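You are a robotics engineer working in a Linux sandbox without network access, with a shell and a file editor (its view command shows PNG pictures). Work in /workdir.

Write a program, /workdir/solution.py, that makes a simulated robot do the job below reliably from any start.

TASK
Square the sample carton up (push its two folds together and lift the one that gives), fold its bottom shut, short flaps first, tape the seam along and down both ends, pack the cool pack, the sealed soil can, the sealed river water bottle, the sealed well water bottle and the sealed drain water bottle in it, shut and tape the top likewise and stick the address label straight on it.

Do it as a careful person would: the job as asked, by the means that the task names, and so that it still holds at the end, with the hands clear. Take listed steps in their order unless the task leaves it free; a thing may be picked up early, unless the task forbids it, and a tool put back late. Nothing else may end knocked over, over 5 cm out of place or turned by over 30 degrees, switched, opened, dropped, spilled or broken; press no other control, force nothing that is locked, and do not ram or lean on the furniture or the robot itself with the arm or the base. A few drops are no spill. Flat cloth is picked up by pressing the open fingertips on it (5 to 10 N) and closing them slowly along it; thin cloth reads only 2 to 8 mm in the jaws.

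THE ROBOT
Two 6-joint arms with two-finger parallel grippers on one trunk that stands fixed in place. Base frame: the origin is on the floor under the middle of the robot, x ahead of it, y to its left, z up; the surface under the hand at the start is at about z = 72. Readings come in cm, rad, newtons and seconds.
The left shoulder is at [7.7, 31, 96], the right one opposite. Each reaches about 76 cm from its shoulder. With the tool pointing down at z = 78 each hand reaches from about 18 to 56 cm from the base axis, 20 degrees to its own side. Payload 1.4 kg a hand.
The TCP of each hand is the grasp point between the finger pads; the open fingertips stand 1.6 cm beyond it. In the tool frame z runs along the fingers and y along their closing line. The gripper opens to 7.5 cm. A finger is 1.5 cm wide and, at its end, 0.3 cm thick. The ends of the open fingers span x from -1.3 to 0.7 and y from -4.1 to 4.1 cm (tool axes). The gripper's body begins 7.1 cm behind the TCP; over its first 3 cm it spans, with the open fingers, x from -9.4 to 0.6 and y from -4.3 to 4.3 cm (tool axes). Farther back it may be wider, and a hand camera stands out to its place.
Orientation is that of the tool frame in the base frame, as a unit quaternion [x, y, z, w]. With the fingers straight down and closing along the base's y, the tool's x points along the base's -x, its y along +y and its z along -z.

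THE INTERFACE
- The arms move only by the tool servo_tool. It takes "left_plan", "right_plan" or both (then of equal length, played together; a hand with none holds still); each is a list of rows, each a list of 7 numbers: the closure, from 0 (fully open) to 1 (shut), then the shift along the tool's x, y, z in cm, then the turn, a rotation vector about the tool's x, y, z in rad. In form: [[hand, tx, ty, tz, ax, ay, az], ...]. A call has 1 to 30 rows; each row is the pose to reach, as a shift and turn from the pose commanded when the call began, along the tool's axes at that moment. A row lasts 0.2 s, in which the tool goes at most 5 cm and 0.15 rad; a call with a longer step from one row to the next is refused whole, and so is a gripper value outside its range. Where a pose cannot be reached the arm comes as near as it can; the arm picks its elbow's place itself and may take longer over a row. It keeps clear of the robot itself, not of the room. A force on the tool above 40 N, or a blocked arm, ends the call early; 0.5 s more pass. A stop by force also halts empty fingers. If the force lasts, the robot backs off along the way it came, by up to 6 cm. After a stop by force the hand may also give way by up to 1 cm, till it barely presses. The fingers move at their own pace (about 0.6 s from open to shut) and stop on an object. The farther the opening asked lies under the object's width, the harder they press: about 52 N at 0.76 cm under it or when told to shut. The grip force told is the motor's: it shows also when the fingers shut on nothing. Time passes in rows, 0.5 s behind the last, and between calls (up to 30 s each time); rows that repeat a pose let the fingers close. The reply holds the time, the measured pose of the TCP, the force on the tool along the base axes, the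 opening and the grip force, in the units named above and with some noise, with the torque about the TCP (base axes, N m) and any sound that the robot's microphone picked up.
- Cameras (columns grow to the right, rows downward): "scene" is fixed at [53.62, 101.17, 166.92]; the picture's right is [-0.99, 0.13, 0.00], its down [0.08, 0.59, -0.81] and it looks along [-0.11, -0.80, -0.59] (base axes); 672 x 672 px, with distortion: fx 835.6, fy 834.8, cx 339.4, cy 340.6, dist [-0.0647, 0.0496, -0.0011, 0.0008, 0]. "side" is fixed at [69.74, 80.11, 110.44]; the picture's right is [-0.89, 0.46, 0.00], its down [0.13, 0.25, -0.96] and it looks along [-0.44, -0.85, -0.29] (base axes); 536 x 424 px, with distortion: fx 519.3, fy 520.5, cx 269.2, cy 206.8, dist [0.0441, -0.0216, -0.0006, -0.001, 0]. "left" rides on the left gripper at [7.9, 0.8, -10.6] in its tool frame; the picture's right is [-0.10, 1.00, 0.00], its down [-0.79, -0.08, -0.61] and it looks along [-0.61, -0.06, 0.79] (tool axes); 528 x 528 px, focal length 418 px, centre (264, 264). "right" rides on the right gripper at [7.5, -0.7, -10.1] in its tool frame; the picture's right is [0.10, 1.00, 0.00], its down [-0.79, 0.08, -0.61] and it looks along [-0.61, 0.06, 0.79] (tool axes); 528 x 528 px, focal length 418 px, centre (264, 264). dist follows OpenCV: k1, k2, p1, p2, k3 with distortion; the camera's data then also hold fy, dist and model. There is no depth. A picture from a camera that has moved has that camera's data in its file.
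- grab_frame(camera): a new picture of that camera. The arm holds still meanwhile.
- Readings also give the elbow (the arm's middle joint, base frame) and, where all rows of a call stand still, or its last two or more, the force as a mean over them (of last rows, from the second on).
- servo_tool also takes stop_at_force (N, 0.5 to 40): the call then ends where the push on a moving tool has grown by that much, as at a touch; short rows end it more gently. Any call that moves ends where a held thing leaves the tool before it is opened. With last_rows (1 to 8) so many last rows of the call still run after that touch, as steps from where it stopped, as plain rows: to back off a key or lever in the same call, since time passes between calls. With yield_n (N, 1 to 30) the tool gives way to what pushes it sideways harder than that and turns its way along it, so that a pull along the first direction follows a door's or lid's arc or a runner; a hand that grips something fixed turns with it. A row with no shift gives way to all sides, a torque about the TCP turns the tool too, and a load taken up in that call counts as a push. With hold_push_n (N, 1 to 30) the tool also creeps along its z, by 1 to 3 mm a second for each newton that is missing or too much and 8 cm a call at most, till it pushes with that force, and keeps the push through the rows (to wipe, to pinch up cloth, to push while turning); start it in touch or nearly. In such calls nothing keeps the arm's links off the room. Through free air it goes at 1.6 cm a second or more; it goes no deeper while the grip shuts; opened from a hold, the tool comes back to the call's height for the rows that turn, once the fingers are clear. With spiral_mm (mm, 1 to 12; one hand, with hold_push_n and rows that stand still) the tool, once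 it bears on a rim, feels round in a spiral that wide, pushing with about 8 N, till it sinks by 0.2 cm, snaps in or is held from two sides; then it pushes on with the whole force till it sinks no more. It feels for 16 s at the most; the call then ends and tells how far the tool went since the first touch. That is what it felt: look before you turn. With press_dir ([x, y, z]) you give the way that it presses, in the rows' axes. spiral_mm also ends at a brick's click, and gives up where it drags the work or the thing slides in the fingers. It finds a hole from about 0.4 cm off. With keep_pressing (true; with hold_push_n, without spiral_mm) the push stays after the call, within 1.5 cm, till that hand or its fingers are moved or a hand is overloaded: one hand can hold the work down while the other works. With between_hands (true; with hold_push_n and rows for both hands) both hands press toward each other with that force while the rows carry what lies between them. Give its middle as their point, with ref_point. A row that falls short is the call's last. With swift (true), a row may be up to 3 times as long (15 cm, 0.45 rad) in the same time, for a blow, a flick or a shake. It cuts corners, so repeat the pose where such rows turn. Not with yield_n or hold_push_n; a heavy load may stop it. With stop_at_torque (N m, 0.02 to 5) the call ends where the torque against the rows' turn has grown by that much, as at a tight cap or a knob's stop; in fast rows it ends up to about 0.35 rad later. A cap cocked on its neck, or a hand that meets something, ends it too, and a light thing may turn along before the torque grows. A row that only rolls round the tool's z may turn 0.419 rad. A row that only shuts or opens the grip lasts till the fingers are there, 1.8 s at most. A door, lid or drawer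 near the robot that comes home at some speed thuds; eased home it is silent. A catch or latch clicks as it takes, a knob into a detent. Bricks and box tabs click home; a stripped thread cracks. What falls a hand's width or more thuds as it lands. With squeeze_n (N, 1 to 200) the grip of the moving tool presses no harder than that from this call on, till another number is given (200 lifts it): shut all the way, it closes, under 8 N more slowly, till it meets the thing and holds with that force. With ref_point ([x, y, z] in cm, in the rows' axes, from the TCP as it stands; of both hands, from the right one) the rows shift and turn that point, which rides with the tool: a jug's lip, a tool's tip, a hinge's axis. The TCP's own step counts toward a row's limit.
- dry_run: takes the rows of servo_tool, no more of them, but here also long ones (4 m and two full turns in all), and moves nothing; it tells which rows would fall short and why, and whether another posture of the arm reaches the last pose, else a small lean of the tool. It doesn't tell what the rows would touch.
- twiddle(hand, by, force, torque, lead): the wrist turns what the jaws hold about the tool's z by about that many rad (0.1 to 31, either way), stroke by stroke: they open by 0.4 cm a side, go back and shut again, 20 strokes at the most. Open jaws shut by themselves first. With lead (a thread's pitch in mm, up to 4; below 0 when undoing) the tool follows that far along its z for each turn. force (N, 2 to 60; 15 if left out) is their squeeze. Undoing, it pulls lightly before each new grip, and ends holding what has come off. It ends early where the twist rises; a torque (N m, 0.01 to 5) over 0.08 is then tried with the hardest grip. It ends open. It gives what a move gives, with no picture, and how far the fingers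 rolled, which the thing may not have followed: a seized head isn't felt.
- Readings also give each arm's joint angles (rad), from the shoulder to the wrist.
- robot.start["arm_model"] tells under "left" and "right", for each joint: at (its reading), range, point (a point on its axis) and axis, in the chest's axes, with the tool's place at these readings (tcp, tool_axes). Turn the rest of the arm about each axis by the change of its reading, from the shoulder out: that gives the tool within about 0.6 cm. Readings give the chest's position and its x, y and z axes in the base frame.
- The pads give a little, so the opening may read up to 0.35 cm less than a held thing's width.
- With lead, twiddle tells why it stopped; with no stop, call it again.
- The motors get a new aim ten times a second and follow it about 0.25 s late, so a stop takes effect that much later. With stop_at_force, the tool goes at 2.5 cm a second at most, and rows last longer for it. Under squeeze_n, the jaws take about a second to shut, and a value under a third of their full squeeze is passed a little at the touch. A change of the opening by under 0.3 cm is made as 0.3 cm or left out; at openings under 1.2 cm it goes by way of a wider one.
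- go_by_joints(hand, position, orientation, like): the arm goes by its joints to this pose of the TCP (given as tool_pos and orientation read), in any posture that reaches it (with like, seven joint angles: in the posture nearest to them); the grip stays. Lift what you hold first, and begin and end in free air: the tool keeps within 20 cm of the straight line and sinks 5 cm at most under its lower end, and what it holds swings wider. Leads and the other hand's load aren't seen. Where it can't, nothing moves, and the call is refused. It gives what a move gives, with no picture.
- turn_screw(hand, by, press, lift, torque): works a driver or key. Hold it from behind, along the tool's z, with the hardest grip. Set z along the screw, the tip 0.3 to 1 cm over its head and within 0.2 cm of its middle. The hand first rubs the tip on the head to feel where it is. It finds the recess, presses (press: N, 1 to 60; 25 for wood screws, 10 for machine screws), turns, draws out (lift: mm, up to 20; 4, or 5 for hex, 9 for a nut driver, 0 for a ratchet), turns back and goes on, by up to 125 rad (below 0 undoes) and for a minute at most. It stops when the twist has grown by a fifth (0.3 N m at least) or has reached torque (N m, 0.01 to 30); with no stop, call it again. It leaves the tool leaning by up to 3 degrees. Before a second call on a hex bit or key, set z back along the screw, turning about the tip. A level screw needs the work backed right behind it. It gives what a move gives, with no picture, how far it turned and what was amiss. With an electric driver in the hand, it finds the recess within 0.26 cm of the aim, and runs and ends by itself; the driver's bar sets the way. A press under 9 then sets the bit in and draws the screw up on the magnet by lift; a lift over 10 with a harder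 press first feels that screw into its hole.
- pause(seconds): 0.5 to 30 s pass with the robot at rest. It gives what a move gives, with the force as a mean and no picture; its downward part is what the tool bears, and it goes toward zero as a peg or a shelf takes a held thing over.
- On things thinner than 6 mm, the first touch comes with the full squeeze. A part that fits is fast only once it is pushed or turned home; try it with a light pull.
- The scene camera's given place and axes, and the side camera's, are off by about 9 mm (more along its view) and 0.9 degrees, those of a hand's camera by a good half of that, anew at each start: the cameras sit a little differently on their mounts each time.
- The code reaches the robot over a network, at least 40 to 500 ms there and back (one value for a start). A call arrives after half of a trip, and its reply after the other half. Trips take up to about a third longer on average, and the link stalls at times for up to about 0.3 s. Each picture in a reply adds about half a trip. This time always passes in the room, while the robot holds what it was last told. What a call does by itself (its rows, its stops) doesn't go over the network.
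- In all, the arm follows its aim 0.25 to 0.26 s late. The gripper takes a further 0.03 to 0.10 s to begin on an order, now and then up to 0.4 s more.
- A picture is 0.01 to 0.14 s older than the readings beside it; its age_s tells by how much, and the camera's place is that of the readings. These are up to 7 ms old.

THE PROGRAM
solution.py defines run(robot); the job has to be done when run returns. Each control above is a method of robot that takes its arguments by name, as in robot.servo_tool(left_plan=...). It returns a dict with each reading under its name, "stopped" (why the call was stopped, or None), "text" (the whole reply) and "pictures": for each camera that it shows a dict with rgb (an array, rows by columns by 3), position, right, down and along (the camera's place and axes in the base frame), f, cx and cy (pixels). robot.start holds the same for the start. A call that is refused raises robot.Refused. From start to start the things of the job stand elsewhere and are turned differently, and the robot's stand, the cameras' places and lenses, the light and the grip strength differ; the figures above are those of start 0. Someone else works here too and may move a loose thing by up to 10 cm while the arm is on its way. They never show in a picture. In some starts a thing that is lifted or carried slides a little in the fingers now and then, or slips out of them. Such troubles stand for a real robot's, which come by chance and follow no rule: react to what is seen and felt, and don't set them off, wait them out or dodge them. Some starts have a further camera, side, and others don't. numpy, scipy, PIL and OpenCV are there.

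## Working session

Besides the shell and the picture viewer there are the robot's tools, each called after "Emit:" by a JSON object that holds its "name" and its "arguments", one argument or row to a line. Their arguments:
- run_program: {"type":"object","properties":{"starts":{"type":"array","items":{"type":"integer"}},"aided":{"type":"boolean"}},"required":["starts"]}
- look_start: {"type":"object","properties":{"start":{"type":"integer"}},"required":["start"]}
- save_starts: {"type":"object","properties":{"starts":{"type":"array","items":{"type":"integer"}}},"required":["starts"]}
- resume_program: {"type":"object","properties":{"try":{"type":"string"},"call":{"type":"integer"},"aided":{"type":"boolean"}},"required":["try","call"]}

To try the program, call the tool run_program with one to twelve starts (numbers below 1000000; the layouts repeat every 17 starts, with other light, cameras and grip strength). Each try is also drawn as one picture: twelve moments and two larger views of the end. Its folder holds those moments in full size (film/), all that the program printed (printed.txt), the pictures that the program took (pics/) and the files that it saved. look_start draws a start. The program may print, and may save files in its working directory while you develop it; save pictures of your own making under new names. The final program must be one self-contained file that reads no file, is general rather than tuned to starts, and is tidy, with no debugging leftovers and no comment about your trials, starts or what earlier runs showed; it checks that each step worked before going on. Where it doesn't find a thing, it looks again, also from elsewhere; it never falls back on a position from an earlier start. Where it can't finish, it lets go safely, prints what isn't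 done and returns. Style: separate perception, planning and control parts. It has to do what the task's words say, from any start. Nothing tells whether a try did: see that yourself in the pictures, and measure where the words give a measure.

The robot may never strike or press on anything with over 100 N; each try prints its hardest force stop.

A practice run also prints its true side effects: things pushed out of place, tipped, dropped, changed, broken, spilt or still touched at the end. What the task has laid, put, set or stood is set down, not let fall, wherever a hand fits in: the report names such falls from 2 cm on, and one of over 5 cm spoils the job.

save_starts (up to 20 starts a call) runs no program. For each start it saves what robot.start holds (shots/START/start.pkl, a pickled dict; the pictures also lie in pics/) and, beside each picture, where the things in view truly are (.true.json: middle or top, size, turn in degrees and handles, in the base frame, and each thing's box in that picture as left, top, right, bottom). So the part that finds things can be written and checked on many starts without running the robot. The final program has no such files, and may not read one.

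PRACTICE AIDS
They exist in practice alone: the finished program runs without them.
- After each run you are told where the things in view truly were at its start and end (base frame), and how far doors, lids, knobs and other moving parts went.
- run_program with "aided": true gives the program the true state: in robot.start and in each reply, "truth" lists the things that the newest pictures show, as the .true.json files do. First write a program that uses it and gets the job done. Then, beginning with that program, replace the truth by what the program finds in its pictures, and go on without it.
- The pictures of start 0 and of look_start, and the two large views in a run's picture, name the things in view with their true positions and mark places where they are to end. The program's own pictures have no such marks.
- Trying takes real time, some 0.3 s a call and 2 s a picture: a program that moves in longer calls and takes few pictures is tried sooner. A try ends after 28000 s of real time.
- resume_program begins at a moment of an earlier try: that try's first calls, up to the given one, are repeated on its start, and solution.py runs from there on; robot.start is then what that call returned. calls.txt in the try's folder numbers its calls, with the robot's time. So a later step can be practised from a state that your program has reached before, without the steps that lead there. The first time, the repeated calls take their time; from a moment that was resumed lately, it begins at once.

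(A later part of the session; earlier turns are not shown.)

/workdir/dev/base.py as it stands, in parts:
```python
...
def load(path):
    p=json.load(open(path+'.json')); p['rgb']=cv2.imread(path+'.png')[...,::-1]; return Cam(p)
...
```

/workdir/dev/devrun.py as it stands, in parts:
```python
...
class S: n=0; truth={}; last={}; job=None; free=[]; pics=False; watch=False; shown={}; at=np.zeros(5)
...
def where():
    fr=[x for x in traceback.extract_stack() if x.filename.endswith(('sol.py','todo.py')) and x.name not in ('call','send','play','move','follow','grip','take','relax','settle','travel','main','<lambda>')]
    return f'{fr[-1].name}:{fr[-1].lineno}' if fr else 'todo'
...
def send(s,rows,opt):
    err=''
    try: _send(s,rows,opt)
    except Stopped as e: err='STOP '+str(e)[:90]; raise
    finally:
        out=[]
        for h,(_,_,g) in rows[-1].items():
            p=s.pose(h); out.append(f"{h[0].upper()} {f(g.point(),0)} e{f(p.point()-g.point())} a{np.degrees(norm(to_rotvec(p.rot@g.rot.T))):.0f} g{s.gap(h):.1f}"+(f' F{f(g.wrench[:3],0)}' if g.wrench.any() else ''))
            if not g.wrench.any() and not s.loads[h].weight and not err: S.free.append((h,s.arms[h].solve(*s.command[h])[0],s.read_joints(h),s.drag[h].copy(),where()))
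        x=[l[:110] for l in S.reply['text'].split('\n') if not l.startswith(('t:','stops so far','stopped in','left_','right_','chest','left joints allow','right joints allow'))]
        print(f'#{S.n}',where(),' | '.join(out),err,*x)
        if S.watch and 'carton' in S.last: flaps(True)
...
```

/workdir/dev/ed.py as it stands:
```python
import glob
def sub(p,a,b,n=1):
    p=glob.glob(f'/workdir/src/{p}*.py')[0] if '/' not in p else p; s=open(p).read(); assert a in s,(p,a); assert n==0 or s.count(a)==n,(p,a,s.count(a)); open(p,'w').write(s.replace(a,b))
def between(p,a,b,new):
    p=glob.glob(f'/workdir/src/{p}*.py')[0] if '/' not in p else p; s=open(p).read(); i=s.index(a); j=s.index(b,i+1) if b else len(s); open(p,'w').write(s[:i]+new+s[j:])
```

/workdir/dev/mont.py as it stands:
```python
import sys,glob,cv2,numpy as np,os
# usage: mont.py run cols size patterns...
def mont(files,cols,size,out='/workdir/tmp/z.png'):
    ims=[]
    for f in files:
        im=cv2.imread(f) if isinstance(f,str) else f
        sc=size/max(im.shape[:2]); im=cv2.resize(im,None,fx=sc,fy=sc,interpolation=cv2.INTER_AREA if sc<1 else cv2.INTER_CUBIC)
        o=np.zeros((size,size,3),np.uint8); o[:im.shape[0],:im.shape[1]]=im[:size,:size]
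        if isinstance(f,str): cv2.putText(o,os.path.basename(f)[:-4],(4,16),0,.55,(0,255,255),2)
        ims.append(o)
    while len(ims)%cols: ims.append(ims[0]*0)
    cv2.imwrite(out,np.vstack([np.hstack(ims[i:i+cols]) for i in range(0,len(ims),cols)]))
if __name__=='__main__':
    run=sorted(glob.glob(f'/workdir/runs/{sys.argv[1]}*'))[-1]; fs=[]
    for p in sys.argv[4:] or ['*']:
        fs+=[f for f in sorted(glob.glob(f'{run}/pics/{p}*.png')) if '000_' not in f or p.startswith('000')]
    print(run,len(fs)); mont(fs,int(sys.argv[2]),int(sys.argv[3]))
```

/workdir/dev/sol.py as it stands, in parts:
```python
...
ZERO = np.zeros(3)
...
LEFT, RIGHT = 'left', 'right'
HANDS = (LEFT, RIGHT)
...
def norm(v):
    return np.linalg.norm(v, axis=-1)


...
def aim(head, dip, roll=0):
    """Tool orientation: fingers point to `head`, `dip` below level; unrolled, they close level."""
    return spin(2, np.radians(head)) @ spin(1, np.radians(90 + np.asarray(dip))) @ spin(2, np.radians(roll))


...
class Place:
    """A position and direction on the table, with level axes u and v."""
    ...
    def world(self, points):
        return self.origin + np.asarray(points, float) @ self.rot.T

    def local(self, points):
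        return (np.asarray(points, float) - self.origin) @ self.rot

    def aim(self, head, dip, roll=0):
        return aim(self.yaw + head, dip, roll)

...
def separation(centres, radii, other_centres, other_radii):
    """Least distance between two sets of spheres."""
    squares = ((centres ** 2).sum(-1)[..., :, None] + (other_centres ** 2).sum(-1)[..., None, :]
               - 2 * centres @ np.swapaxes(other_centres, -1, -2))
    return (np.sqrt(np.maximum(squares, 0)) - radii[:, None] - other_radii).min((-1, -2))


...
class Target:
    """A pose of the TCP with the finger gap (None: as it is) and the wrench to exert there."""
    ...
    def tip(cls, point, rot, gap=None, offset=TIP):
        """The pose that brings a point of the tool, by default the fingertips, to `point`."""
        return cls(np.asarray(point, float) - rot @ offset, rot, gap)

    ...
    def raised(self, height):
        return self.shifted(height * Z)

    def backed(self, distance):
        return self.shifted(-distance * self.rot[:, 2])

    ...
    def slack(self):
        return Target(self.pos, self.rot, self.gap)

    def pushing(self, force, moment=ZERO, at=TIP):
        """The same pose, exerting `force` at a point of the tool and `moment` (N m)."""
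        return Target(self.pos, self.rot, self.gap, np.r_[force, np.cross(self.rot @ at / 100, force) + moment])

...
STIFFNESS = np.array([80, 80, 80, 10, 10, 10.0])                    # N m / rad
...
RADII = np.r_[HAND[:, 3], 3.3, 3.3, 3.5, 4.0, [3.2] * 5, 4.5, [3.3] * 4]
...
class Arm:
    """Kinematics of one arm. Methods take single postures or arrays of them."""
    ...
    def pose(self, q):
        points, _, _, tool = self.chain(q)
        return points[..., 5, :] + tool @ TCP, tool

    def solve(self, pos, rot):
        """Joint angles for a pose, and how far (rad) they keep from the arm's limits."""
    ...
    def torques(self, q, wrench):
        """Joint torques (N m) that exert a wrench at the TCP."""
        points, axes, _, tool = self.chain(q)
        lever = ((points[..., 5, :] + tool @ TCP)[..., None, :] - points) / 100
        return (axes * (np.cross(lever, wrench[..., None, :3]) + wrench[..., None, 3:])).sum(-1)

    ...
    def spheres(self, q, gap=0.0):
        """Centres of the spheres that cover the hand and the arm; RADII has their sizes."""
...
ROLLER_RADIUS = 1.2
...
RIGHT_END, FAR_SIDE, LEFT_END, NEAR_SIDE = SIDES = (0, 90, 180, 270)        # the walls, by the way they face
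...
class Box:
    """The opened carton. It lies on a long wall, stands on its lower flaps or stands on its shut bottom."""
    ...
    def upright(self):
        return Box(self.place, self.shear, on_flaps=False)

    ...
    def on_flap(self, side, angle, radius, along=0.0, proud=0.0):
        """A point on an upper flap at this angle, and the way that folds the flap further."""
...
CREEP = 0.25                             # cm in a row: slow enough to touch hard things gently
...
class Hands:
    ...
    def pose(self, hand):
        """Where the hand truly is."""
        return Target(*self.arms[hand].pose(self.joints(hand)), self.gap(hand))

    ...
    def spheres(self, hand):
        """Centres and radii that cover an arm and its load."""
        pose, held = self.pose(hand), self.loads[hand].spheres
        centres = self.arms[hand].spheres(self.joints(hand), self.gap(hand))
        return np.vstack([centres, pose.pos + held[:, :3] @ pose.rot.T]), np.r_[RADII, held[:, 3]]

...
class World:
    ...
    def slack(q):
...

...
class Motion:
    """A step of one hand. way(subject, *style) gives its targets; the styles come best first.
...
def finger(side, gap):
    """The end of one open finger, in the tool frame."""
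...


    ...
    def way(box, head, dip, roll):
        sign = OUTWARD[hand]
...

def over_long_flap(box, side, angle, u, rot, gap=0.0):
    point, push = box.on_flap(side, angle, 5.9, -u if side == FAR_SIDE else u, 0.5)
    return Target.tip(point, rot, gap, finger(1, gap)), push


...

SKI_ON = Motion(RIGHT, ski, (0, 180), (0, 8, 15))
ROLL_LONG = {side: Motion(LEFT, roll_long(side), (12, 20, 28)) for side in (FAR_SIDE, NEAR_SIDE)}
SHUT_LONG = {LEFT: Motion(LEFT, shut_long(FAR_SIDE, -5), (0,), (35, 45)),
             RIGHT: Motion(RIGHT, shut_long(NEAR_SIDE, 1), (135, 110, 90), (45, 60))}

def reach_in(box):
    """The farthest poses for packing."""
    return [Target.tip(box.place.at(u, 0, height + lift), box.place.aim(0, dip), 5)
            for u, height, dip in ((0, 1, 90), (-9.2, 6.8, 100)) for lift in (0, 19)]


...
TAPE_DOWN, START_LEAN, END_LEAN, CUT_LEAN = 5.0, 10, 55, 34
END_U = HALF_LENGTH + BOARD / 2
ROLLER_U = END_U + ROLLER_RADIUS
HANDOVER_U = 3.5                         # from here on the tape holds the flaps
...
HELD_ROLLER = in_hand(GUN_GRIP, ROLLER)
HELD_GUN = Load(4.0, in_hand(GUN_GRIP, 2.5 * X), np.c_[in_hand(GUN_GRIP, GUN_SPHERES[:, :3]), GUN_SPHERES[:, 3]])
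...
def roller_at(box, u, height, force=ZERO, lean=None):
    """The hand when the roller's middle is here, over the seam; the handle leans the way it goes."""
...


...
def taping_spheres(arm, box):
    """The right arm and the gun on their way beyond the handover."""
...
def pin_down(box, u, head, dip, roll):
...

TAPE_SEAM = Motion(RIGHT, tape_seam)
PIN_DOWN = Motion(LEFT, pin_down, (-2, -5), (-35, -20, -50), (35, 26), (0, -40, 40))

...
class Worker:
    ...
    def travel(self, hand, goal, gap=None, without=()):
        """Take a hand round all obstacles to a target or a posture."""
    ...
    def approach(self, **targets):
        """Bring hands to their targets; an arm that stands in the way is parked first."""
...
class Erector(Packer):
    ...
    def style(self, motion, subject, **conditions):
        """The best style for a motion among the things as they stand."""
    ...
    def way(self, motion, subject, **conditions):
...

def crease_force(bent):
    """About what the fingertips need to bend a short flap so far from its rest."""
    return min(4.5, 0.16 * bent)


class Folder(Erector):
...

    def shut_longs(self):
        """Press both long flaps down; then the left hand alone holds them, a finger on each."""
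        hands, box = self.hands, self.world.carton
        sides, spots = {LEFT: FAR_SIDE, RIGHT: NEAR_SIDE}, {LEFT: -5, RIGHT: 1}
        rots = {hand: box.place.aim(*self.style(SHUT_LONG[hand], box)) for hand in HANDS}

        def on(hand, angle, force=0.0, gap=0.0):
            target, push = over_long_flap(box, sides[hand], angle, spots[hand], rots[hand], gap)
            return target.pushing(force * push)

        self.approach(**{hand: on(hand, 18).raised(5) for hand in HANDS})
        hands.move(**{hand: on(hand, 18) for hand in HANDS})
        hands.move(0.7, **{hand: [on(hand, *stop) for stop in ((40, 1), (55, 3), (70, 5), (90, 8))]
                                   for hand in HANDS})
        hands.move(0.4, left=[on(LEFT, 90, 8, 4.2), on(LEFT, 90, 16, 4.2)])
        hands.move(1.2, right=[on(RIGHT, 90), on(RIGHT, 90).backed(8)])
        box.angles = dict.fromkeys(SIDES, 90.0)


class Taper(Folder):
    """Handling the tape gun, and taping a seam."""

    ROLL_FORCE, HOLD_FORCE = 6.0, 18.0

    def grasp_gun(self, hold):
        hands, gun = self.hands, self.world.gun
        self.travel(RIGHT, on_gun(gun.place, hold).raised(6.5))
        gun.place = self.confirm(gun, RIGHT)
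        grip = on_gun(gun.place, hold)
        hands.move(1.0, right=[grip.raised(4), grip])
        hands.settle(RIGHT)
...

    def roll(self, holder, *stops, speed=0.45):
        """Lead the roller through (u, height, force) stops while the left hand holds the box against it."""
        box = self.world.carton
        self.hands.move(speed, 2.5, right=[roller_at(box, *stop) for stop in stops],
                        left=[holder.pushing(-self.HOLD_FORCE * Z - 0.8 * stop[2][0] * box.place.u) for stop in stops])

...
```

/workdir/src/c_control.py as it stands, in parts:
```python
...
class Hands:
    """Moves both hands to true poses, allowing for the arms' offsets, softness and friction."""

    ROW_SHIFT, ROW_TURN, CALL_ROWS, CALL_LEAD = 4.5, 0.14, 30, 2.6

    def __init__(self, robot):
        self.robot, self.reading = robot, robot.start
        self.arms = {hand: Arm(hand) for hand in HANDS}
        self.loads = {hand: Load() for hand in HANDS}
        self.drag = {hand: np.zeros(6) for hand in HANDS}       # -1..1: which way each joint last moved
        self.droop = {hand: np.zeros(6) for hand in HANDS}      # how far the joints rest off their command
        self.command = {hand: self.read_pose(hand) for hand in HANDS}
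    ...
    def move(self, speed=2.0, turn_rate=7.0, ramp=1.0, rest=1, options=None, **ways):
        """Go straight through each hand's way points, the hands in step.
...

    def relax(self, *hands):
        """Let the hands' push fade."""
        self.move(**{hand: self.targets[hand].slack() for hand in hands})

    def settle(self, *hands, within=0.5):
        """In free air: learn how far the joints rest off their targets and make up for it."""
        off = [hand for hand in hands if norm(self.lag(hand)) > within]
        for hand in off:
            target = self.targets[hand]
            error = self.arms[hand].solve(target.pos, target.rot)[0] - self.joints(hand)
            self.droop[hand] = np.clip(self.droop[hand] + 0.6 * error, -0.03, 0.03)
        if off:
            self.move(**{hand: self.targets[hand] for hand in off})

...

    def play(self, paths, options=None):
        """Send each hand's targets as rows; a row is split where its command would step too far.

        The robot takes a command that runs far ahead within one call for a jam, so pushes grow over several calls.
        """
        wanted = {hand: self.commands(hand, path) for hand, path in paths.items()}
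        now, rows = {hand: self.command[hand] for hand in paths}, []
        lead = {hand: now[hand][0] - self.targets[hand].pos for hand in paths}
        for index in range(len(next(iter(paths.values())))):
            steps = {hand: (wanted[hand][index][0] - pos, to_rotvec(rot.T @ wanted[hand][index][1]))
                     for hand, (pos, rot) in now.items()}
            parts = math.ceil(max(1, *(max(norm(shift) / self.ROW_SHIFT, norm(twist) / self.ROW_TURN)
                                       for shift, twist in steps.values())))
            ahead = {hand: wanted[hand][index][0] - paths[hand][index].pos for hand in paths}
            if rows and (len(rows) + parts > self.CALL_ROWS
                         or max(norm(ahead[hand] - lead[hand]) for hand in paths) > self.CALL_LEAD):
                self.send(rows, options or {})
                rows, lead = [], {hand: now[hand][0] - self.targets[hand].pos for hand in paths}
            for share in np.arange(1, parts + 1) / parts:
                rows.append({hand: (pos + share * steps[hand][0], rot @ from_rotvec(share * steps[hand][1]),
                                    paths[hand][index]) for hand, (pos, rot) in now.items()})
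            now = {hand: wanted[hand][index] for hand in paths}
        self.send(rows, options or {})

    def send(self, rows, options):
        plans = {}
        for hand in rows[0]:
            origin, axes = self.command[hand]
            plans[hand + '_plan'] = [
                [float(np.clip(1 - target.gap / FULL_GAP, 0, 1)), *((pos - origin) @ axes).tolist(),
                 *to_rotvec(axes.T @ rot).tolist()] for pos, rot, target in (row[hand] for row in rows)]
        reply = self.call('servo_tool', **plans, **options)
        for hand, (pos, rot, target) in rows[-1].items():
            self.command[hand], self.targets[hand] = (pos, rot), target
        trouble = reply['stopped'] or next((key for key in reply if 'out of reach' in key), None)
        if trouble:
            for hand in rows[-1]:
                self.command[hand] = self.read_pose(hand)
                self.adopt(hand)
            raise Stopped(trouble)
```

```bash
cd /workdir; tail -22 runs/084_start0/log.txt | cut -c1-200 | head -12; rm -f tmp/z.png; python3 - <<'EOF'
import sys; sys.path.insert(0,'dev')
from mont import *
r='runs/084_start0/'
fs=sorted(glob.glob(r+'pics/*scene.png')); print(fs)
mont([cv2.imread(f)[170:450,260:540] for f in fs[-2:]],2,640)
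EOF
```

```text
resume (np.float64(0.04611941023040326), '/workdir/runs/079_start0/state/226.pkl', 226)
#227 approach:2121 L 46,-5,101 e-0.2,-0.2,-1.6 a2 g0.0 
#228 approach:2121 L 46,-5,101 e-0.1,-0.1,-1.2 a2 g0.0 
#229 approach:2121 R 37,-16,101 e0.2,0.0,-0.1 a1 g0.0 
#230 todo L 46,-5,96 e-0.3,-0.0,-0.2 a1 g0.0 | R 37,-16,96 e0.0,0.1,0.2 a1 g0.0 
#231 todo L 42,-7,91 e-0.1,-0.5,0.3 a1 g0.0 F-0,-0,-8 | R 41,-14,91 e-0.2,0.2,0.0 a1 g0.0 F0,0,-8 
#232 todo L 40,-8,91 e1.2,0.4,0.4 a2 g4.2 F-0,-0,-8 
straddle 6.9/13/9 e[1.2 0.4 0.4]
#233 todo R 39,-19,96 e0.0,-0.1,-0.0 a1 g0.0 
alone 6.8/13/9 e[1.1 0.4 0.4]
   T [34.7, -16.7, 85.1] yaw -59 tilt 90 | Bb=90 Bt=-1 Bw=90 Fb=80 Lb=90 Lt=-1 Lw=90 Rb=90
#235 todo L 40,-8,91 e2.0,-0.4,1.5 a6 g4.2 F-0,-0,-12 STOP stopped in row 6 (left hand): the arm was blocked (hand on something outside); the command
['runs/084_start0/pics/285_scene.png', 'runs/084_start0/pics/287_scene.png']
```

View /workdir/tmp/z.png

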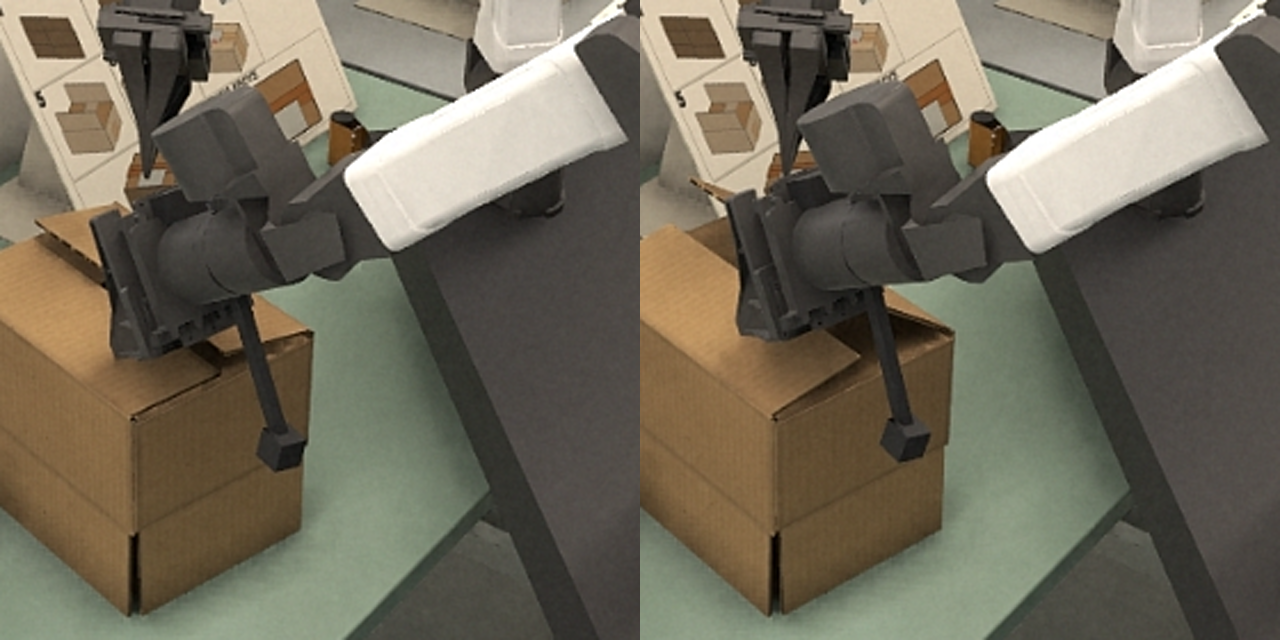

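```bash
cd /workdir; ls runs/042_start7; head -12 runs/042_start7/log.txt | cut -c1-200; grep -n "def move" -A22 dev/arm.py | head -40 | cut -c1-200; grep -h "L p" runs/036_start7/log.txt | tail -5 | cut -c1-200
```

```text
calls.txt
exp_copy.py
film
film.png
log.txt
pics
printed.txt
solution.py
state
resumed 040 170 t 298.1 298.3
#171  L p42,2,96 e-0.1,0.2,-0.3 a0 F-0,0,-0 g4.2 
#172  L p47,8,88 e0.2,0.1,-0.3 a0 F4,1,-1 g0.0 
#173  L p40,9,88 e-0.3,-0.2,-0.1 a1 F5,0,0 g0.0 | R p43,-7,110 e-0.1,0.1,-0.1 a0 F-1,0,-0 g2.2 
   T [31.1, -9.5, 85.1] yaw -56 tilt 90 | Bb=90 Bt=-0 Bw=90 Fb=90 Lb=90 Lt=-1 Lw=90
#174  L p42,10,95 e0.2,0.1,-0.2 a0 F-0,0,-0 g0.0 
#175 pic side 
   box [37.85 -4.85] -55.8 shear 90
     roller [ 4.5  2.3 18.9] phi10 cant0 yaw-7 [-0.5  0.4  0.8]
   chk right 0.94/13 1.00/13 0.65/10 0.46/6 0.46/6 0.83/12
(3.0, -9, -30, 25, -45)
#176  L p38,8,91 e0.0,0.2,-0.4 a1 F1,-2,15 g0.0 
95:    def move(s,tag='',v=2.0,w=0.12,df=3.,hold=1,opt=None,**goals):
96-        """goals: hand=[way points]; both hands keep step"""
97-        goals={h:(g if isinstance(g,list) else [g]) for h,g in goals.items()}
98-        cur={h:s.goal[h] for h in goals}; paths={h:[] for h in goals}
99-        for i in range(max(map(len,goals.values()))):
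100-            nx={}; n=1
101-            for h,g in goals.items():
102-                t=g[min(i,len(g)-1)]; c=cur[h]; nx[h]=t if t.gap is not None else t.jaws(c.gap)
103-                n=max(n,math.ceil(max(np.linalg.norm(t.p-c.p)/v,np.linalg.norm(rotvec(c.R.T@t.R))/w,np.linalg.norm(t.W[:3]-c.W[:3])/df)-1e-6))
104-            for h in goals:
105-                a,b=cur[h],nx[h]; d=rotvec(a.R.T@b.R)
106-                paths[h]+=[Goal(a.p+(b.p-a.p)*t,a.R@rv(d*t),a.gap+(b.gap-a.gap)*t,a.W+(b.W-a.W)*t) for t in np.arange(1,n+1)/n]
107-            cur=nx
108-        for h in goals: paths[h]+=[paths[h][-1]]*hold
109-        return s.play(paths,tag,**(opt or {}))
110-    def swing(s,tag='',hold=1,step=.11,**goals):
111-        """straight in joint space"""
112-        qs={h:(ik(h,s.goal[h].p,s.goal[h].R)[0],ik(h,g.p,g.R)[0]) for h,g in goals.items()}
113-        n=max(1,*(math.ceil(np.abs(b-a).max()/step) for a,b in qs.values())); paths={}
114-        for h,(a,b) in qs.items():
115-            g=goals[h]; paths[h]=[Goal(*fk(h,a+(b-a)*min(1,j/n))[:2],s.goal[h].gap if g.gap is None else g.gap) for j in range(1,n+1+hold)]
116-        return s.play(paths,tag)
117-    def jaws(s,h,gap,hold=2,**opt): return s.play({h:[s.goal[h].jaws(gap)]*(1+hold)},'grip',**opt)
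#130  L p45.7,2.1,95.8 d1.0,0.1,0.5 a2 F4,-1,1 g0.0 | R p37.9,-6.4,95.8 d-0.7,0.0,-0.2 a2 F-3,-1,-1 g0.0 
#131  L p44.7,1.7,94.7 d2.1,-0.2,1.8 a6 F4,0,2 g0.0 | R p38.9,-6.2,94.9 d-0.7,0.3,0.6 a2 F-3,-0,2 g0.0 
#132  L p44.0,1.6,93.4 d2.9,-0.8,3.2 a9 F2,1,4 g0.0 | R p39.7,-6.0,93.5 d0.1,0.9,1.7 a3 F-2,-0,4 g0.0 
#133  L p43.2,1.6,91.2 d2.6,-2.0,4.6 a10 F1,-1,8 g0.0 | R p40.0,-5.8,91.1 d2.5,2.1,3.5 a9 F-1,-1,7 g0.0 
#135  L p42.0,1.4,90.9 d6.6,-4.5,8.1 a23 F3,-0,15 g4.2 
```

```bash
cd /workdir; cat > tmp/f2.py <<'EOF'
import sys; sys.path.insert(0,'/workdir/dev')
from sol import *
np.set_printoptions(precision=2,suppress=True,linewidth=200)
arms={h:Arm(h) for h in HANDS}; L,R=arms[LEFT],arms[RIGHT]
def comp(arm,t,d=-Z):
    q=arm.solve(t.pos,t.rot)[0]; w=t.pushing(10*d).wrench
    return norm(arm.pose(q+arm.torques(q,w)/STIFFNESS)[0]-t.pos)/10
for W in (Place(42,-12,-60),Place(42,-20,-52)):
 for box in (Box(W,90),Box(W,90).upright()):
  g=roller_at(box,HANDOVER_U,1.2); S=np.vstack([R.spheres(R.solve(g.pos,g.rot)[0],2.2),g.pos+HELD_GUN.spheres[:,:3]@g.rot.T]); r=np.r_[RADII,HELD_GUN.spheres[:,3]]
  print(W.numbers,box.on_flaps)
  for u in (-5,-7):
    out=[]
    for dip in (35,45,55,62):
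        t=over_long_flap(box,FAR_SIDE,90,u,box.place.aim(0,dip),4.6)[0]; q,lee=L.solve(t.pos,t.rot)
        out.append(f'dip{dip} lee{lee:.2f} sep{separation(L.spheres(q,4.6),RADII,S,r):.1f} c{comp(L,t):.2f}')
    print(' ',u,*out,sep=' | ')
  other=taping_spheres(R,box); out=[]
  for st in itertools.product((1,-2,-5),(-20,-35,-50,-65),(26,35,45),(0,-40,40,-80)):
    t=pin_down(box,*st)[1]; q,lee=L.solve(t.pos,t.rot)
    if lee>.05:
        s=separation(L.spheres(q,0),RADII,*other)
        if s>.5: out.append((round(comp(L,t),2),round(float(s),1),st))
  print('  pins',sorted(out)[:6])
EOF
python3 tmp/f2.py | sed 's/np.float64//g'
```

```text
[ 42. -12. -60.] True
  | -5 | dip35 lee1.07 sep6.9 c0.90 | dip45 lee1.29 sep5.1 c0.78 | dip55 lee0.98 sep3.4 c0.65 | dip62 lee0.67 sep1.5 c0.56
  | -7 | dip35 lee0.98 sep8.8 c0.87 | dip45 lee1.20 sep7.0 c0.76 | dip55 lee1.03 sep5.3 c0.63 | dip62 lee0.81 sep3.3 c0.54
  pins [((0.63), 0.8, (-5, -20, 45, -40)), ((0.67), 1.8, (-5, -35, 26, 0)), ((0.68), 1.2, (-5, -20, 35, -40)), ((0.69), 2.1, (-5, -20, 26, -40)), ((0.75), 1.2, (-2, -20, 26, -40))]
[ 42. -12. -60.] False
  | -5 | dip35 lee0.95 sep6.9 c0.90 | dip45 lee1.15 sep5.1 c0.80 | dip55 lee1.26 sep3.4 c0.68 | dip62 lee0.95 sep1.5 c0.59
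  | -7 | dip35 lee0.86 sep8.8 c0.87 | dip45 lee1.05 sep7.0 c0.78 | dip55 lee1.28 sep5.3 c0.66 | dip62 lee1.08 sep3.3 c0.57
  pins [((0.57), 1.9, (-5, -35, 45, -40)), ((0.58), 0.6, (-5, -35, 45, -80)), ((0.58), 1.2, (-5, -50, 35, 0)), ((0.6), 1.5, (-5, -35, 35, -80)), ((0.6), 1.8, (-5, -35, 26, -80)), ((0.6), 2.8, (-5, -35, 35, -40))]
[ 42. -20. -52.] True
  | -5 | dip35 lee1.31 sep6.9 c0.99 | dip45 lee0.88 sep5.1 c0.86 | dip55 lee0.43 sep3.0 c0.72 | dip62 lee0.12 sep0.7 c0.61
  | -7 | dip35 lee1.25 sep8.8 c0.96 | dip45 lee1.07 sep7.0 c0.84 | dip55 lee0.62 sep4.8 c0.70 | dip62 lee0.30 sep2.5 c0.60
  pins [((0.65), 2.9, (-5, -50, 35, -40)), ((0.66), 3.0, (-5, -50, 35, -80)), ((0.67), 3.0, (-5, -50, 26, -40)), ((0.68), 3.0, (-5, -50, 26, -80)), ((0.69), 2.8, (-5, -35, 45, -40)), ((0.7), 0.6, (-5, -35, 45, -80))]
[ 42. -20. -52.] False
  | -5 | dip35 lee1.24 sep6.9 c1.00 | dip45 lee1.11 sep5.1 c0.89 | dip55 lee0.68 sep3.0 c0.76 | dip62 lee0.36 sep0.7 c0.66
  | -7 | dip35 lee1.14 sep8.8 c0.97 | dip45 lee1.31 sep7.0 c0.86 | dip55 lee0.87 sep4.8 c0.73 | dip62 lee0.56 sep2.5 c0.64
  pins [((0.63), 2.9, (-5, -50, 45, -40)), ((0.64), 1.7, (-5, -65, 35, 0)), ((0.64), 2.9, (-5, -50, 45, -80)), ((0.67), 2.9, (-5, -50, 35, -40)), ((0.67), 3.0, (-5, -50, 35, -80)), ((0.67), 3.1, (-5, -65, 26, 0))]
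```

```bash
cd /workdir/dev; cp todo_main.py todo.py; python3 - <<'EOF'
from ed import *
old=open('/workdir/runs/079_start0/sol_copy.py').read()
between('c_','    def play(self','    def send(self',old[old.index('    def play(self'):old.index('    def send(self')])
sub('c_',"ROW_SHIFT, ROW_TURN, CALL_ROWS, CALL_LEAD = 4.5, 0.14, 30, 2.6","ROW_SHIFT, ROW_TURN, CALL_ROWS = 4.5, 0.14, 30")
sub('c_','''    def relax(self''','''    def bear_down(self, hand, force):
        """Press down where the hand is, but not so hard that the robot takes the arm's giving for a jam."""
        arm, target = self.arms[hand], self.targets[hand].slack()
        q = arm.solve(target.pos, target.rot)[0]
        give = norm(arm.pose(q + arm.torques(q, target.pushing(-Z).wrench) / STIFFNESS)[0] - target.pos)
        self.move(ramp=1.5, **{hand: target.pushing(-min(force, 2.4 / max(0.01, give - 0.55)) * Z)})

    def relax(self''')
between('f_','def over_long_flap','SKI_ON =','''def over_long_flap(box, side, angle, head, dip, gap=0.0):
    """A fingertip on a long flap, and the way to push. The hand grows steeper, and so stiffer, as the flap sinks."""
    point, push = box.on_flap(side, angle, 5.9, 6 if side == FAR_SIDE else 1, 0.5)
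    rot = box.place.aim(head, np.interp(angle, (15, 90), (min(dip, 42), dip)))
    return Target.tip(point, rot, gap, finger(1, gap)), push


def shut_long(side):
    return lambda box, *style: [over_long_flap(box, side, angle, *style)[0] for angle in (15, 90)]


''')
between('f_','SHUT_LONG = {','def reach_in','''SHUT_LONG = {LEFT: Motion(LEFT, shut_long(FAR_SIDE), (0,), (55, 48, 40)),
             RIGHT: Motion(RIGHT, shut_long(NEAR_SIDE), (135, 110, 90), (52, 45))}


''')
sub('f_',"Motion(LEFT, pin_down, (-2, -5), (-35, -20, -50), (35, 26), (0, -40, 40))","Motion(LEFT, pin_down, (-4, -6), (-35, -50, -20), (45, 35, 26), (-40, 0, -80))")
between('m_','    def shut_longs',None,'''    def shut_longs(self):
        """Press both long flaps down, the near one ahead; then the left hand alone holds them, a finger on each."""
        hands, box, sides = self.hands, self.world.carton, {LEFT: FAR_SIDE, RIGHT: NEAR_SIDE}
        styles = {hand: self.style(SHUT_LONG[hand], box) for hand in HANDS}

        def on(hand, angle, gap=0.0, loaded=True):
            target, push = over_long_flap(box, sides[hand], angle, *styles[hand], gap)
            return target.pushing(loaded * np.interp(angle, (35, 55, 70, 90), (0, 2.5, 4.5, 8)) * push)

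        self.approach(**{hand: on(hand, 18).raised(5) for hand in HANDS})
        hands.move(**{hand: on(hand, 18) for hand in HANDS})
        hands.move(0.7, left=[on(LEFT, *stop) for stop in ((38,), (52,), (60, 2), (66, 4.8), (90, 4.8))],
                   right=[on(RIGHT, angle) for angle in (42, 62, 80, 90)])
        hands.bear_down(LEFT, HOLD_FORCE)
        hands.move(1.2, right=[on(RIGHT, 90, loaded=False), on(RIGHT, 90, loaded=False).backed(8)])
        box.angles = dict.fromkeys(SIDES, 90.0)
''')
sub('m_','''

def crease_force''','''

HOLD_FORCE = 16.0                        # keeps the flaps shut and the box in its place


def crease_force''')
sub('n_',"ROLL_FORCE, HOLD_FORCE = 6.0, 18.0","ROLL_FORCE = 6.0")
between('n_','    def roll(self',None,'''    def roll(self, *stops, speed=0.45):
        """Lead the roller through (u, height, force) stops."""
        self.hands.move(speed, 2.5, right=[roller_at(self.world.carton, *stop) for stop in stops])

    def roller(self):
        """Where the roller truly is: along the seam, and over the top."""
        box = self.world.carton
        u, _, height = box.place.local(self.hands.pose(RIGHT).point(HELD_ROLLER))
        return u, height - box.top

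    def tape_seam(self):
        """With the flaps held shut: run the tape up the right end, along the seam and down the left end."""
        hands, box, force = self.hands, self.world.carton, self.ROLL_FORCE
        holder = hands.targets[LEFT].slack()
        self.travel(RIGHT, roller_at(box, ROLLER_U + 4, -TAPE_DOWN), without=(self.world.gun,))
        self.roll((ROLLER_U, -TAPE_DOWN, ZERO), (ROLLER_U, -TAPE_DOWN, -force * X), speed=CREEP)
        wall = self.roller()[0]
        self.roll((wall, -2.5, -force * X))
        self.roll((wall, 0, -force * X))
        self.roll((wall - 0.3, 0.8, -force / 2 * X), (wall - 2.2, ROLLER_RADIUS, -force * Z))
        top = self.roller()[1]
        self.roll((HANDOVER_U, top, -force * Z))
        above, pin = self.way(PIN_DOWN, box, other=taping_spheres(self.arms[RIGHT], box))
        hands.move(1.2, left=[holder, holder.raised(4), above, pin.raised(1.5)])
        hands.move(CREEP, left=[pin, pin.pushing(-3 * Z)])
        hands.bear_down(LEFT, HOLD_FORCE)
        self.roll((-END_U + 2.5, top, -force * Z), speed=0.7)
        top = self.roller()[1]
        for u in np.arange(-END_U + 2, -END_U - 5, -0.5):
            self.roll((u, top, -force * Z))
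            if self.roller()[1] < top - 0.7:
                break
        wall = -ROLLER_U
        self.roll((wall, top - 2, force / 2 * X), (wall, top - 2, force * X))
        wall = self.roller()[0]
        self.roll((wall, top - 4, force * X))
        self.roll((wall, top - ROLLER_RADIUS - TAPE_DOWN, force * X))
        for lean in np.arange(END_LEAN - 5, CUT_LEAN - 1, -4):
            self.roll((wall, top - ROLLER_RADIUS - TAPE_DOWN, force * X, lean))
        self.roll((wall, -TAPE_DOWN, ZERO, CUT_LEAN), (wall - 4, -TAPE_DOWN, ZERO, CUT_LEAN), speed=1)
        hands.move(1.5, right=hands.targets[RIGHT].raised(TAPE_DOWN + 5))
        hands.move(1.2, left=[pin, above, above.backed(5)])
''')
sub('./devrun.py',"""        x=[l[:110]""","""            if h==RIGHT and s.loads[h].weight>3 and isinstance(S.job.world.carton,Box): b=S.job.world.carton; out.append('roller '+f(b.place.local(p.point(HELD_ROLLER))-b.top*Z)+roller_truth(b))
        x=[l[:110]""")
open('devrun.py','a').write('''
def roller_truth(b): return ''
''')
EOF
./build; python3 - <<'EOF'
import json,glob
for f in sorted(glob.glob('/workdir/runs/079_start0/state/226.pkl')):
    import pickle,sys; sys.path.insert(0,'/workdir/dev'); import sol
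    d,T,L=pickle.load(open(f,'rb')); print(T['tape gun'])
EOF
grep -n "def gun_truth" -A14 gun.py | cut -c1-200
```

```text
{'name': 'red tape gun', 'centre': [1.8, -52.9, 74.9], 'size': [30.7, 12.5, 5.8], 'yaw': -14.0, 'tilt': 0, 'foot_top_z': [72.0, 77.8], 'handles': [[-7.7, -52.3, 74.9]]}
12:def gun_truth(b):
13-    g=b.truth['red tape gun']; return np.array(g['centre']),rz(math.radians(g['yaw']))
14-def gshow(b):
15-    print('   G',{k:v for k,v in b.truth['red tape gun'].items() if k in('centre','yaw','tilt','handles')},[ (k,v) for k,v in b.truth.items() if 'tape' in k and 'gun' not in k])
16-def gload(h,g,gr,F=np.zeros(3),w=4.):
17-    """command for gun pose g, with the roller exerting F"""
18-    p,R=tool_for(g,gr); com=g[0]+g[1]@[2.5,0,0]; rol=g[0]+g[1]@ROLLER
19-    return loaded(h,(p,R),F+w*Z,at=np.zeros(3),M=(np.cross(com-p,w*Z)+np.cross(rol-p,F))/100)
20-def groll(b,x,gr,h='right'):
21-    p,R=b.pose(h); G=R@gr[1].T; c=p-G@gr[0]; r=c+G@ROLLER-x.c; t=-x.u
22-    print(f'     roller u{r@x.u:.1f} v{r@x.v:.1f} z{r[2]:.1f} phi{math.degrees(math.atan2(-G[:,0]@t,-G[2,0])):.0f} cant{math.degrees(math.asin(G[2,2])):.0f} yaw{math.degrees(math.asin(G[:,2]@t)):.0
```

Emit:
{"name": "resume_program", "arguments": {
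  "try": "079_start0",
  "call": 226,
  "aided": true
}}

```text
start 0: the program ran to its end; ended at 581 s after 7 calls; force stops 1, the hardest at 40 N; side effects: pk carton back bottom is still touched; pk carton front bottom is still touched; picture: runs/085_start0/film.png
truly, at the start (base frame, cm): sample carton middle [33.1, -17.5, 72.2], turned -135.0 degrees; cool pack middle [42.3, 8.6, 73.2], turned 6.0 degrees; sample carton inside top [29.9, -14.4, 80.3], turned -135.0 degrees; sealed soil can middle [56.1, 17.0, 73.6], turned 168.0 degrees; sealed river water bottle middle [47.8, 19.6, 75.8], turned -160.0 degrees; sealed well water bottle middle [51.8, 4.6, 75.8], turned -162.0 degrees; sealed drain water bottle middle [63.6, 8.0, 75.8], turned 31.0 degrees; address label middle [61.7, -6.6, 79.5], turned -135.0 degrees; sample carton left top flap middle [41.8, -21.2, 72.8], turned to 0.0 degrees (shut 90.0, open 0.0); sample carton front top flap middle [39.5, -24.0, 72.2], turned to 0.0 degrees (shut 90.0, open 0.0); sample carton left wall middle [35.6, -15.1, 72.8], turned to 2.0 degrees (shut 90.0, open 0.0); sample carton back top flap middle [28.2, -35.3, 73.1], turned to 0.0 degrees (shut 90.0, open 0.0); sample carton left bottom flap middle [29.4, -8.9, 72.8], turned to 0.0 degrees (shut 90.0, open 0.0); sample carton back wall middle [21.8, -28.8, 73.1], turned to 178.0 degrees (shut 90.0, open 0.0); sample carton front bottom flap middle [26.6, -11.1, 72.2], turned to 0.0 degrees (shut 90.0, open 0.0); sample carton back bottom flap middle [15.3, -22.4, 73.1], turned to 0.0 degrees (shut 90.0, open 0.0)
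truly, at the end (base frame, cm): sample carton middle [34.9, -17.0, 85.1], turned -54.0 degrees; cool pack middle [64.6, -33.7, 73.2], turned 41.0 degrees; sample carton inside top [41.5, -12.2, 89.6], turned -54.0 degrees; sealed soil can middle [56.1, 17.0, 73.6], turned 168.0 degrees; sealed river water bottle middle [47.8, 19.6, 75.8], turned -160.0 degrees; sealed well water bottle middle [48.0, 13.6, 75.8], turned -166.0 degrees; sealed drain water bottle middle [63.6, 8.0, 75.8], turned 31.0 degrees; address label middle [61.7, -6.6, 79.5], turned -135.0 degrees; sample carton front bottom flap middle [38.2, -14.6, 90.3], turned to 88.3 degrees (shut 90.0, open 0.0); sample carton left bottom flap middle [37.1, -6.3, 89.8], turned to 89.7 degrees (shut 90.0, open 0.0); sample carton back bottom flap middle [45.2, -10.3, 90.3], turned to 89.0 degrees (shut 90.0, open 0.0); sample carton left wall middle [34.9, -2.9, 85.1], turned to 87.9 degrees (shut 90.0, open 0.0); sample carton back wall middle [48.5, -7.9, 85.1], turned to 92.1 degrees (shut 90.0, open 0.0); sample carton left top flap middle [34.8, -2.9, 76.4], turned to -1.2 degrees (shut 90.0, open 0.0); sample carton front top flap middle [34.9, -16.9, 76.0], turned to 0.7 degrees (shut 90.0, open 0.0); sample carton back top flap middle [48.5, -7.9, 76.0], turned to -0.2 degrees (shut 90.0, open 0.0)
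truly, parts that move: sample carton left top flap turns from 90 (shut) to 0 (open) degrees: 0 at the start, -1.2 to 0 on the way, -1.2 at the end; sample carton front top flap turns from 90 (shut) to 0 (open) degrees: 0 at the start, 0 to 0.7 on the way, 0.7 at the end; sample carton left wall turns from 90 (shut) to 0 (open) degrees: 2 at the start, 2 to 89.4 on the way, 87.9 at the end; sample carton back top flap turns from 90 (shut) to 0 (open) degrees: 0 at the start, -1 to 1.2 on the way, -0.2 at the end; sample carton left bottom flap turns from 90 (shut) to 0 (open) degrees: 0 at the start, 0 to 90 on the way, 89.7 at the end; sample carton back wall turns from 90 (shut) to 0 (open) degrees: 178 at the start, 90.6 to 178 on the way, 92.1 at the end; sample carton front bottom flap turns from 90 (shut) to 0 (open) degrees: 0 at the start, 0 to 90.3 on the way, 88.3 at the end; sample carton back bottom flap turns from 90 (shut) to 0 (open) degrees: 0 at the start, 0 to 89 on the way, 89 at the end
ABORT   File "/workdir/dev/devrun.py", line 21, in send
    try: _send(s,rows,opt)
         ~~~~~^^^^^^^^^^^^
  File "/workdir/dev/sol.py", line 796, in send
    raise Stopped(trouble)
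sol.Stopped: stopped in row 7 (left hand): the force on the tool passed its limit at 40 N (the readings are from after the stop); the commanded pose is now the measured one
```

```bash
cd /workdir; cut -c1-220 runs/085_start0/log.txt | head -12; grep -h -B2 "passed its limit" runs/0[5-7]*/log.txt | grep "^#" | cut -c1-150
```

```text
resume (np.float64(0.04611941023040326), '/workdir/runs/079_start0/state/226.pkl', 226)
#227 approach:2120 L 45,-4,101 e-0.1,-0.1,-1.4 a2 g0.0 
   T [35.4, -15.6, 85.1] yaw -61 tilt 90 | Bb=33 Bw=91 Fb=38 Lb=87 Lw=89 Rb=86
#228 approach:2120 L 45,-4,101 e-0.1,-0.1,-1.2 a2 g0.0 
#229 approach:2120 R 37,-16,101 e0.1,0.1,-0.1 a1 g0.0 
#230 shut_longs:2584 L 45,-4,96 e-0.4,0.1,-0.8 a1 g0.0 | R 37,-16,96 e-0.0,0.1,0.1 a1 g0.0 
#231 shut_longs:2585 L 39,-7,91 e1.0,0.9,0.6 a2 g4.8 F-0,-0,-8 | R 41,-14,91 e-0.8,-0.2,-0.0 a2 g0.0 F0,0,-8 
   T [34.7, -17.1, 85.1] yaw -54 tilt 90 | Bb=88 Fb=90 Lb=90 Rb=90
#232 bear_down:726 L 39,-7,91 e1.2,1.1,0.2 a3 g4.8 F0,0,-16 STOP stopped in row 7 (left hand): the force on the tool passed its limit at 40 N (the readings
   T [34.9, -17.0, 85.1] yaw -54 tilt 90 | Fb=88
ABORT   File "/workdir/dev/devrun.py", line 21, in send
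    try: _send(s,rows,opt)
#76 pic left confirm:2092
#77 pic right confirm:2092
#78 square_up:2238 L 33,7,71 e0.0,-0.2,0.9 a1 g0.0 | R 48,-34,71 e-0.4,0.2,0.8 a1 g0.0 STOP stopped in row 7 (left hand): the force on the tool passed
#81 square_up:2251 L 34,4,72 e-1.2,2.8,0.1 a6 g0.0 | R 47,-31,72 e0.4,-0.6,0.1 a1 g0.0 
#82 square_up:2254 L 34,4,72 e-0.5,1.8,0.3 a4 g0.0 F1,-2,0 | R 47,-31,75 e0.2,-0.7,-2.4 a1 g0.0 STOP stopped in row 3 (left hand): the force on the to
```

```bash
cd /workdir/dev; python3 - <<'EOF'
from ed import *
sub('c_',"""            self.droop[hand] = np.clip(self.droop[hand] + 0.6 * error, -0.03, 0.03)
""","""            error[np.abs(error) < 0.004] = 0
            self.droop[hand] = np.clip(self.droop[hand] + 0.85 * error, -0.035, 0.035)
            self.drag[hand] = np.where(error, np.sign(error), self.drag[hand])
""")
sub('c_',"self.move(ramp=1.5, **{hand: target.pushing(-min","self.move(**{hand: target.pushing(-min")
sub('f_',"box.on_flap(side, angle, 5.9, 6 if side == FAR_SIDE else 1, 0.5)","box.on_flap(side, angle, 6.1, 5.5 if side == FAR_SIDE else -0.5, 0.4)")
sub('m_',"(66, 4.8), (90, 4.8)","(66, 5.8), (90, 5.8)")
EOF
./build
```

```text
(no output)
```

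Emit:
{"name": "resume_program", "arguments": {
  "try": "079_start0",
  "call": 226,
  "aided": true
}}

```text
start 0: the program ran to its end; ended at 583 s after 8 calls; force stops 0; side effects: pk carton back bottom is still touched; pk carton front bottom is still touched; picture: runs/086_start0/film.png
truly, at the start (base frame, cm): sample carton middle [33.1, -17.5, 72.2], turned -135.0 degrees; cool pack middle [42.3, 8.6, 73.2], turned 6.0 degrees; sample carton inside top [29.9, -14.4, 80.3], turned -135.0 degrees; sealed soil can middle [56.1, 17.0, 73.6], turned 168.0 degrees; sealed river water bottle middle [47.8, 19.6, 75.8], turned -160.0 degrees; sealed well water bottle middle [51.8, 4.6, 75.8], turned -162.0 degrees; sealed drain water bottle middle [63.6, 8.0, 75.8], turned 31.0 degrees; address label middle [61.7, -6.6, 79.5], turned -135.0 degrees; sample carton left top flap middle [41.8, -21.2, 72.8], turned to 0.0 degrees (shut 90.0, open 0.0); sample carton front top flap middle [39.5, -24.0, 72.2], turned to 0.0 degrees (shut 90.0, open 0.0); sample carton left wall middle [35.6, -15.1, 72.8], turned to 2.0 degrees (shut 90.0, open 0.0); sample carton back top flap middle [28.2, -35.3, 73.1], turned to 0.0 degrees (shut 90.0, open 0.0); sample carton left bottom flap middle [29.4, -8.9, 72.8], turned to 0.0 degrees (shut 90.0, open 0.0); sample carton back wall middle [21.8, -28.8, 73.1], turned to 178.0 degrees (shut 90.0, open 0.0); sample carton front bottom flap middle [26.6, -11.1, 72.2], turned to 0.0 degrees (shut 90.0, open 0.0); sample carton back bottom flap middle [15.3, -22.4, 73.1], turned to 0.0 degrees (shut 90.0, open 0.0)
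truly, at the end (base frame, cm): sample carton middle [34.3, -16.9, 85.1], turned -58.0 degrees; cool pack middle [64.6, -33.7, 73.2], turned 41.0 degrees; sample carton inside top [41.2, -12.5, 89.6], turned -58.0 degrees; sealed soil can middle [56.1, 17.0, 73.6], turned 168.0 degrees; sealed river water bottle middle [47.8, 19.6, 75.8], turned -160.0 degrees; sealed well water bottle middle [48.0, 13.6, 75.8], turned -166.0 degrees; sealed drain water bottle middle [63.6, 8.0, 75.8], turned 31.0 degrees; address label middle [61.7, -6.6, 79.5], turned -135.0 degrees; sample carton front bottom flap middle [37.8, -14.7, 90.1], turned to 90.3 degrees (shut 90.0, open 0.0); sample carton left bottom flap middle [37.2, -6.1, 89.8], turned to 90.0 degrees (shut 90.0, open 0.0); sample carton back bottom flap middle [45.0, -10.3, 91.5], turned to 71.6 degrees (shut 90.0, open 0.0); sample carton right bottom flap middle [45.4, -19.0, 89.8], turned to 90.0 degrees (shut 90.0, open 0.0); sample carton left wall middle [35.1, -2.7, 85.1], turned to 89.3 degrees (shut 90.0, open 0.0); sample carton back wall middle [48.3, -8.2, 85.1], turned to 90.7 degrees (shut 90.0, open 0.0); sample carton front top flap middle [34.7, -16.6, 76.0], turned to 6.6 degrees (shut 90.0, open 0.0); sample carton left top flap middle [35.0, -2.6, 76.4], turned to -1.2 degrees (shut 90.0, open 0.0)
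truly, parts that move: sample carton left top flap turns from 90 (shut) to 0 (open) degrees: 0 at the start, -1.2 to 0 on the way, -1.2 at the end; sample carton front top flap turns from 90 (shut) to 0 (open) degrees: 0 at the start, 0 to 6.6 on the way, 6.6 at the end; sample carton left wall turns from 90 (shut) to 0 (open) degrees: 2 at the start, 2 to 89.4 on the way, 89.3 at the end; sample carton back top flap turns from 90 (shut) to 0 (open) degrees: 0 at the start, -4.4 to 1.2 on the way, -4.4 at the end; sample carton left bottom flap turns from 90 (shut) to 0 (open) degrees: 0 at the start, 0 to 90 on the way, 90 at the end; sample carton back wall turns from 90 (shut) to 0 (open) degrees: 178 at the start, 90.6 to 178 on the way, 90.7 at the end; sample carton front bottom flap turns from 90 (shut) to 0 (open) degrees: 0 at the start, 0 to 90.3 on the way, 90.3 at the end; sample carton back bottom flap turns from 90 (shut) to 0 (open) degrees: 0 at the start, 0 to 71.6 on the way, 71.6 at the end
ABORT   File "/workdir/dev/devrun.py", line 21, in send
    try: _send(s,rows,opt)
         ~~~~~^^^^^^^^^^^^
  File "/workdir/dev/sol.py", line 798, in send
    raise Stopped(trouble)
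sol.Stopped: right hand out of reach, approached as far as the arm can
```

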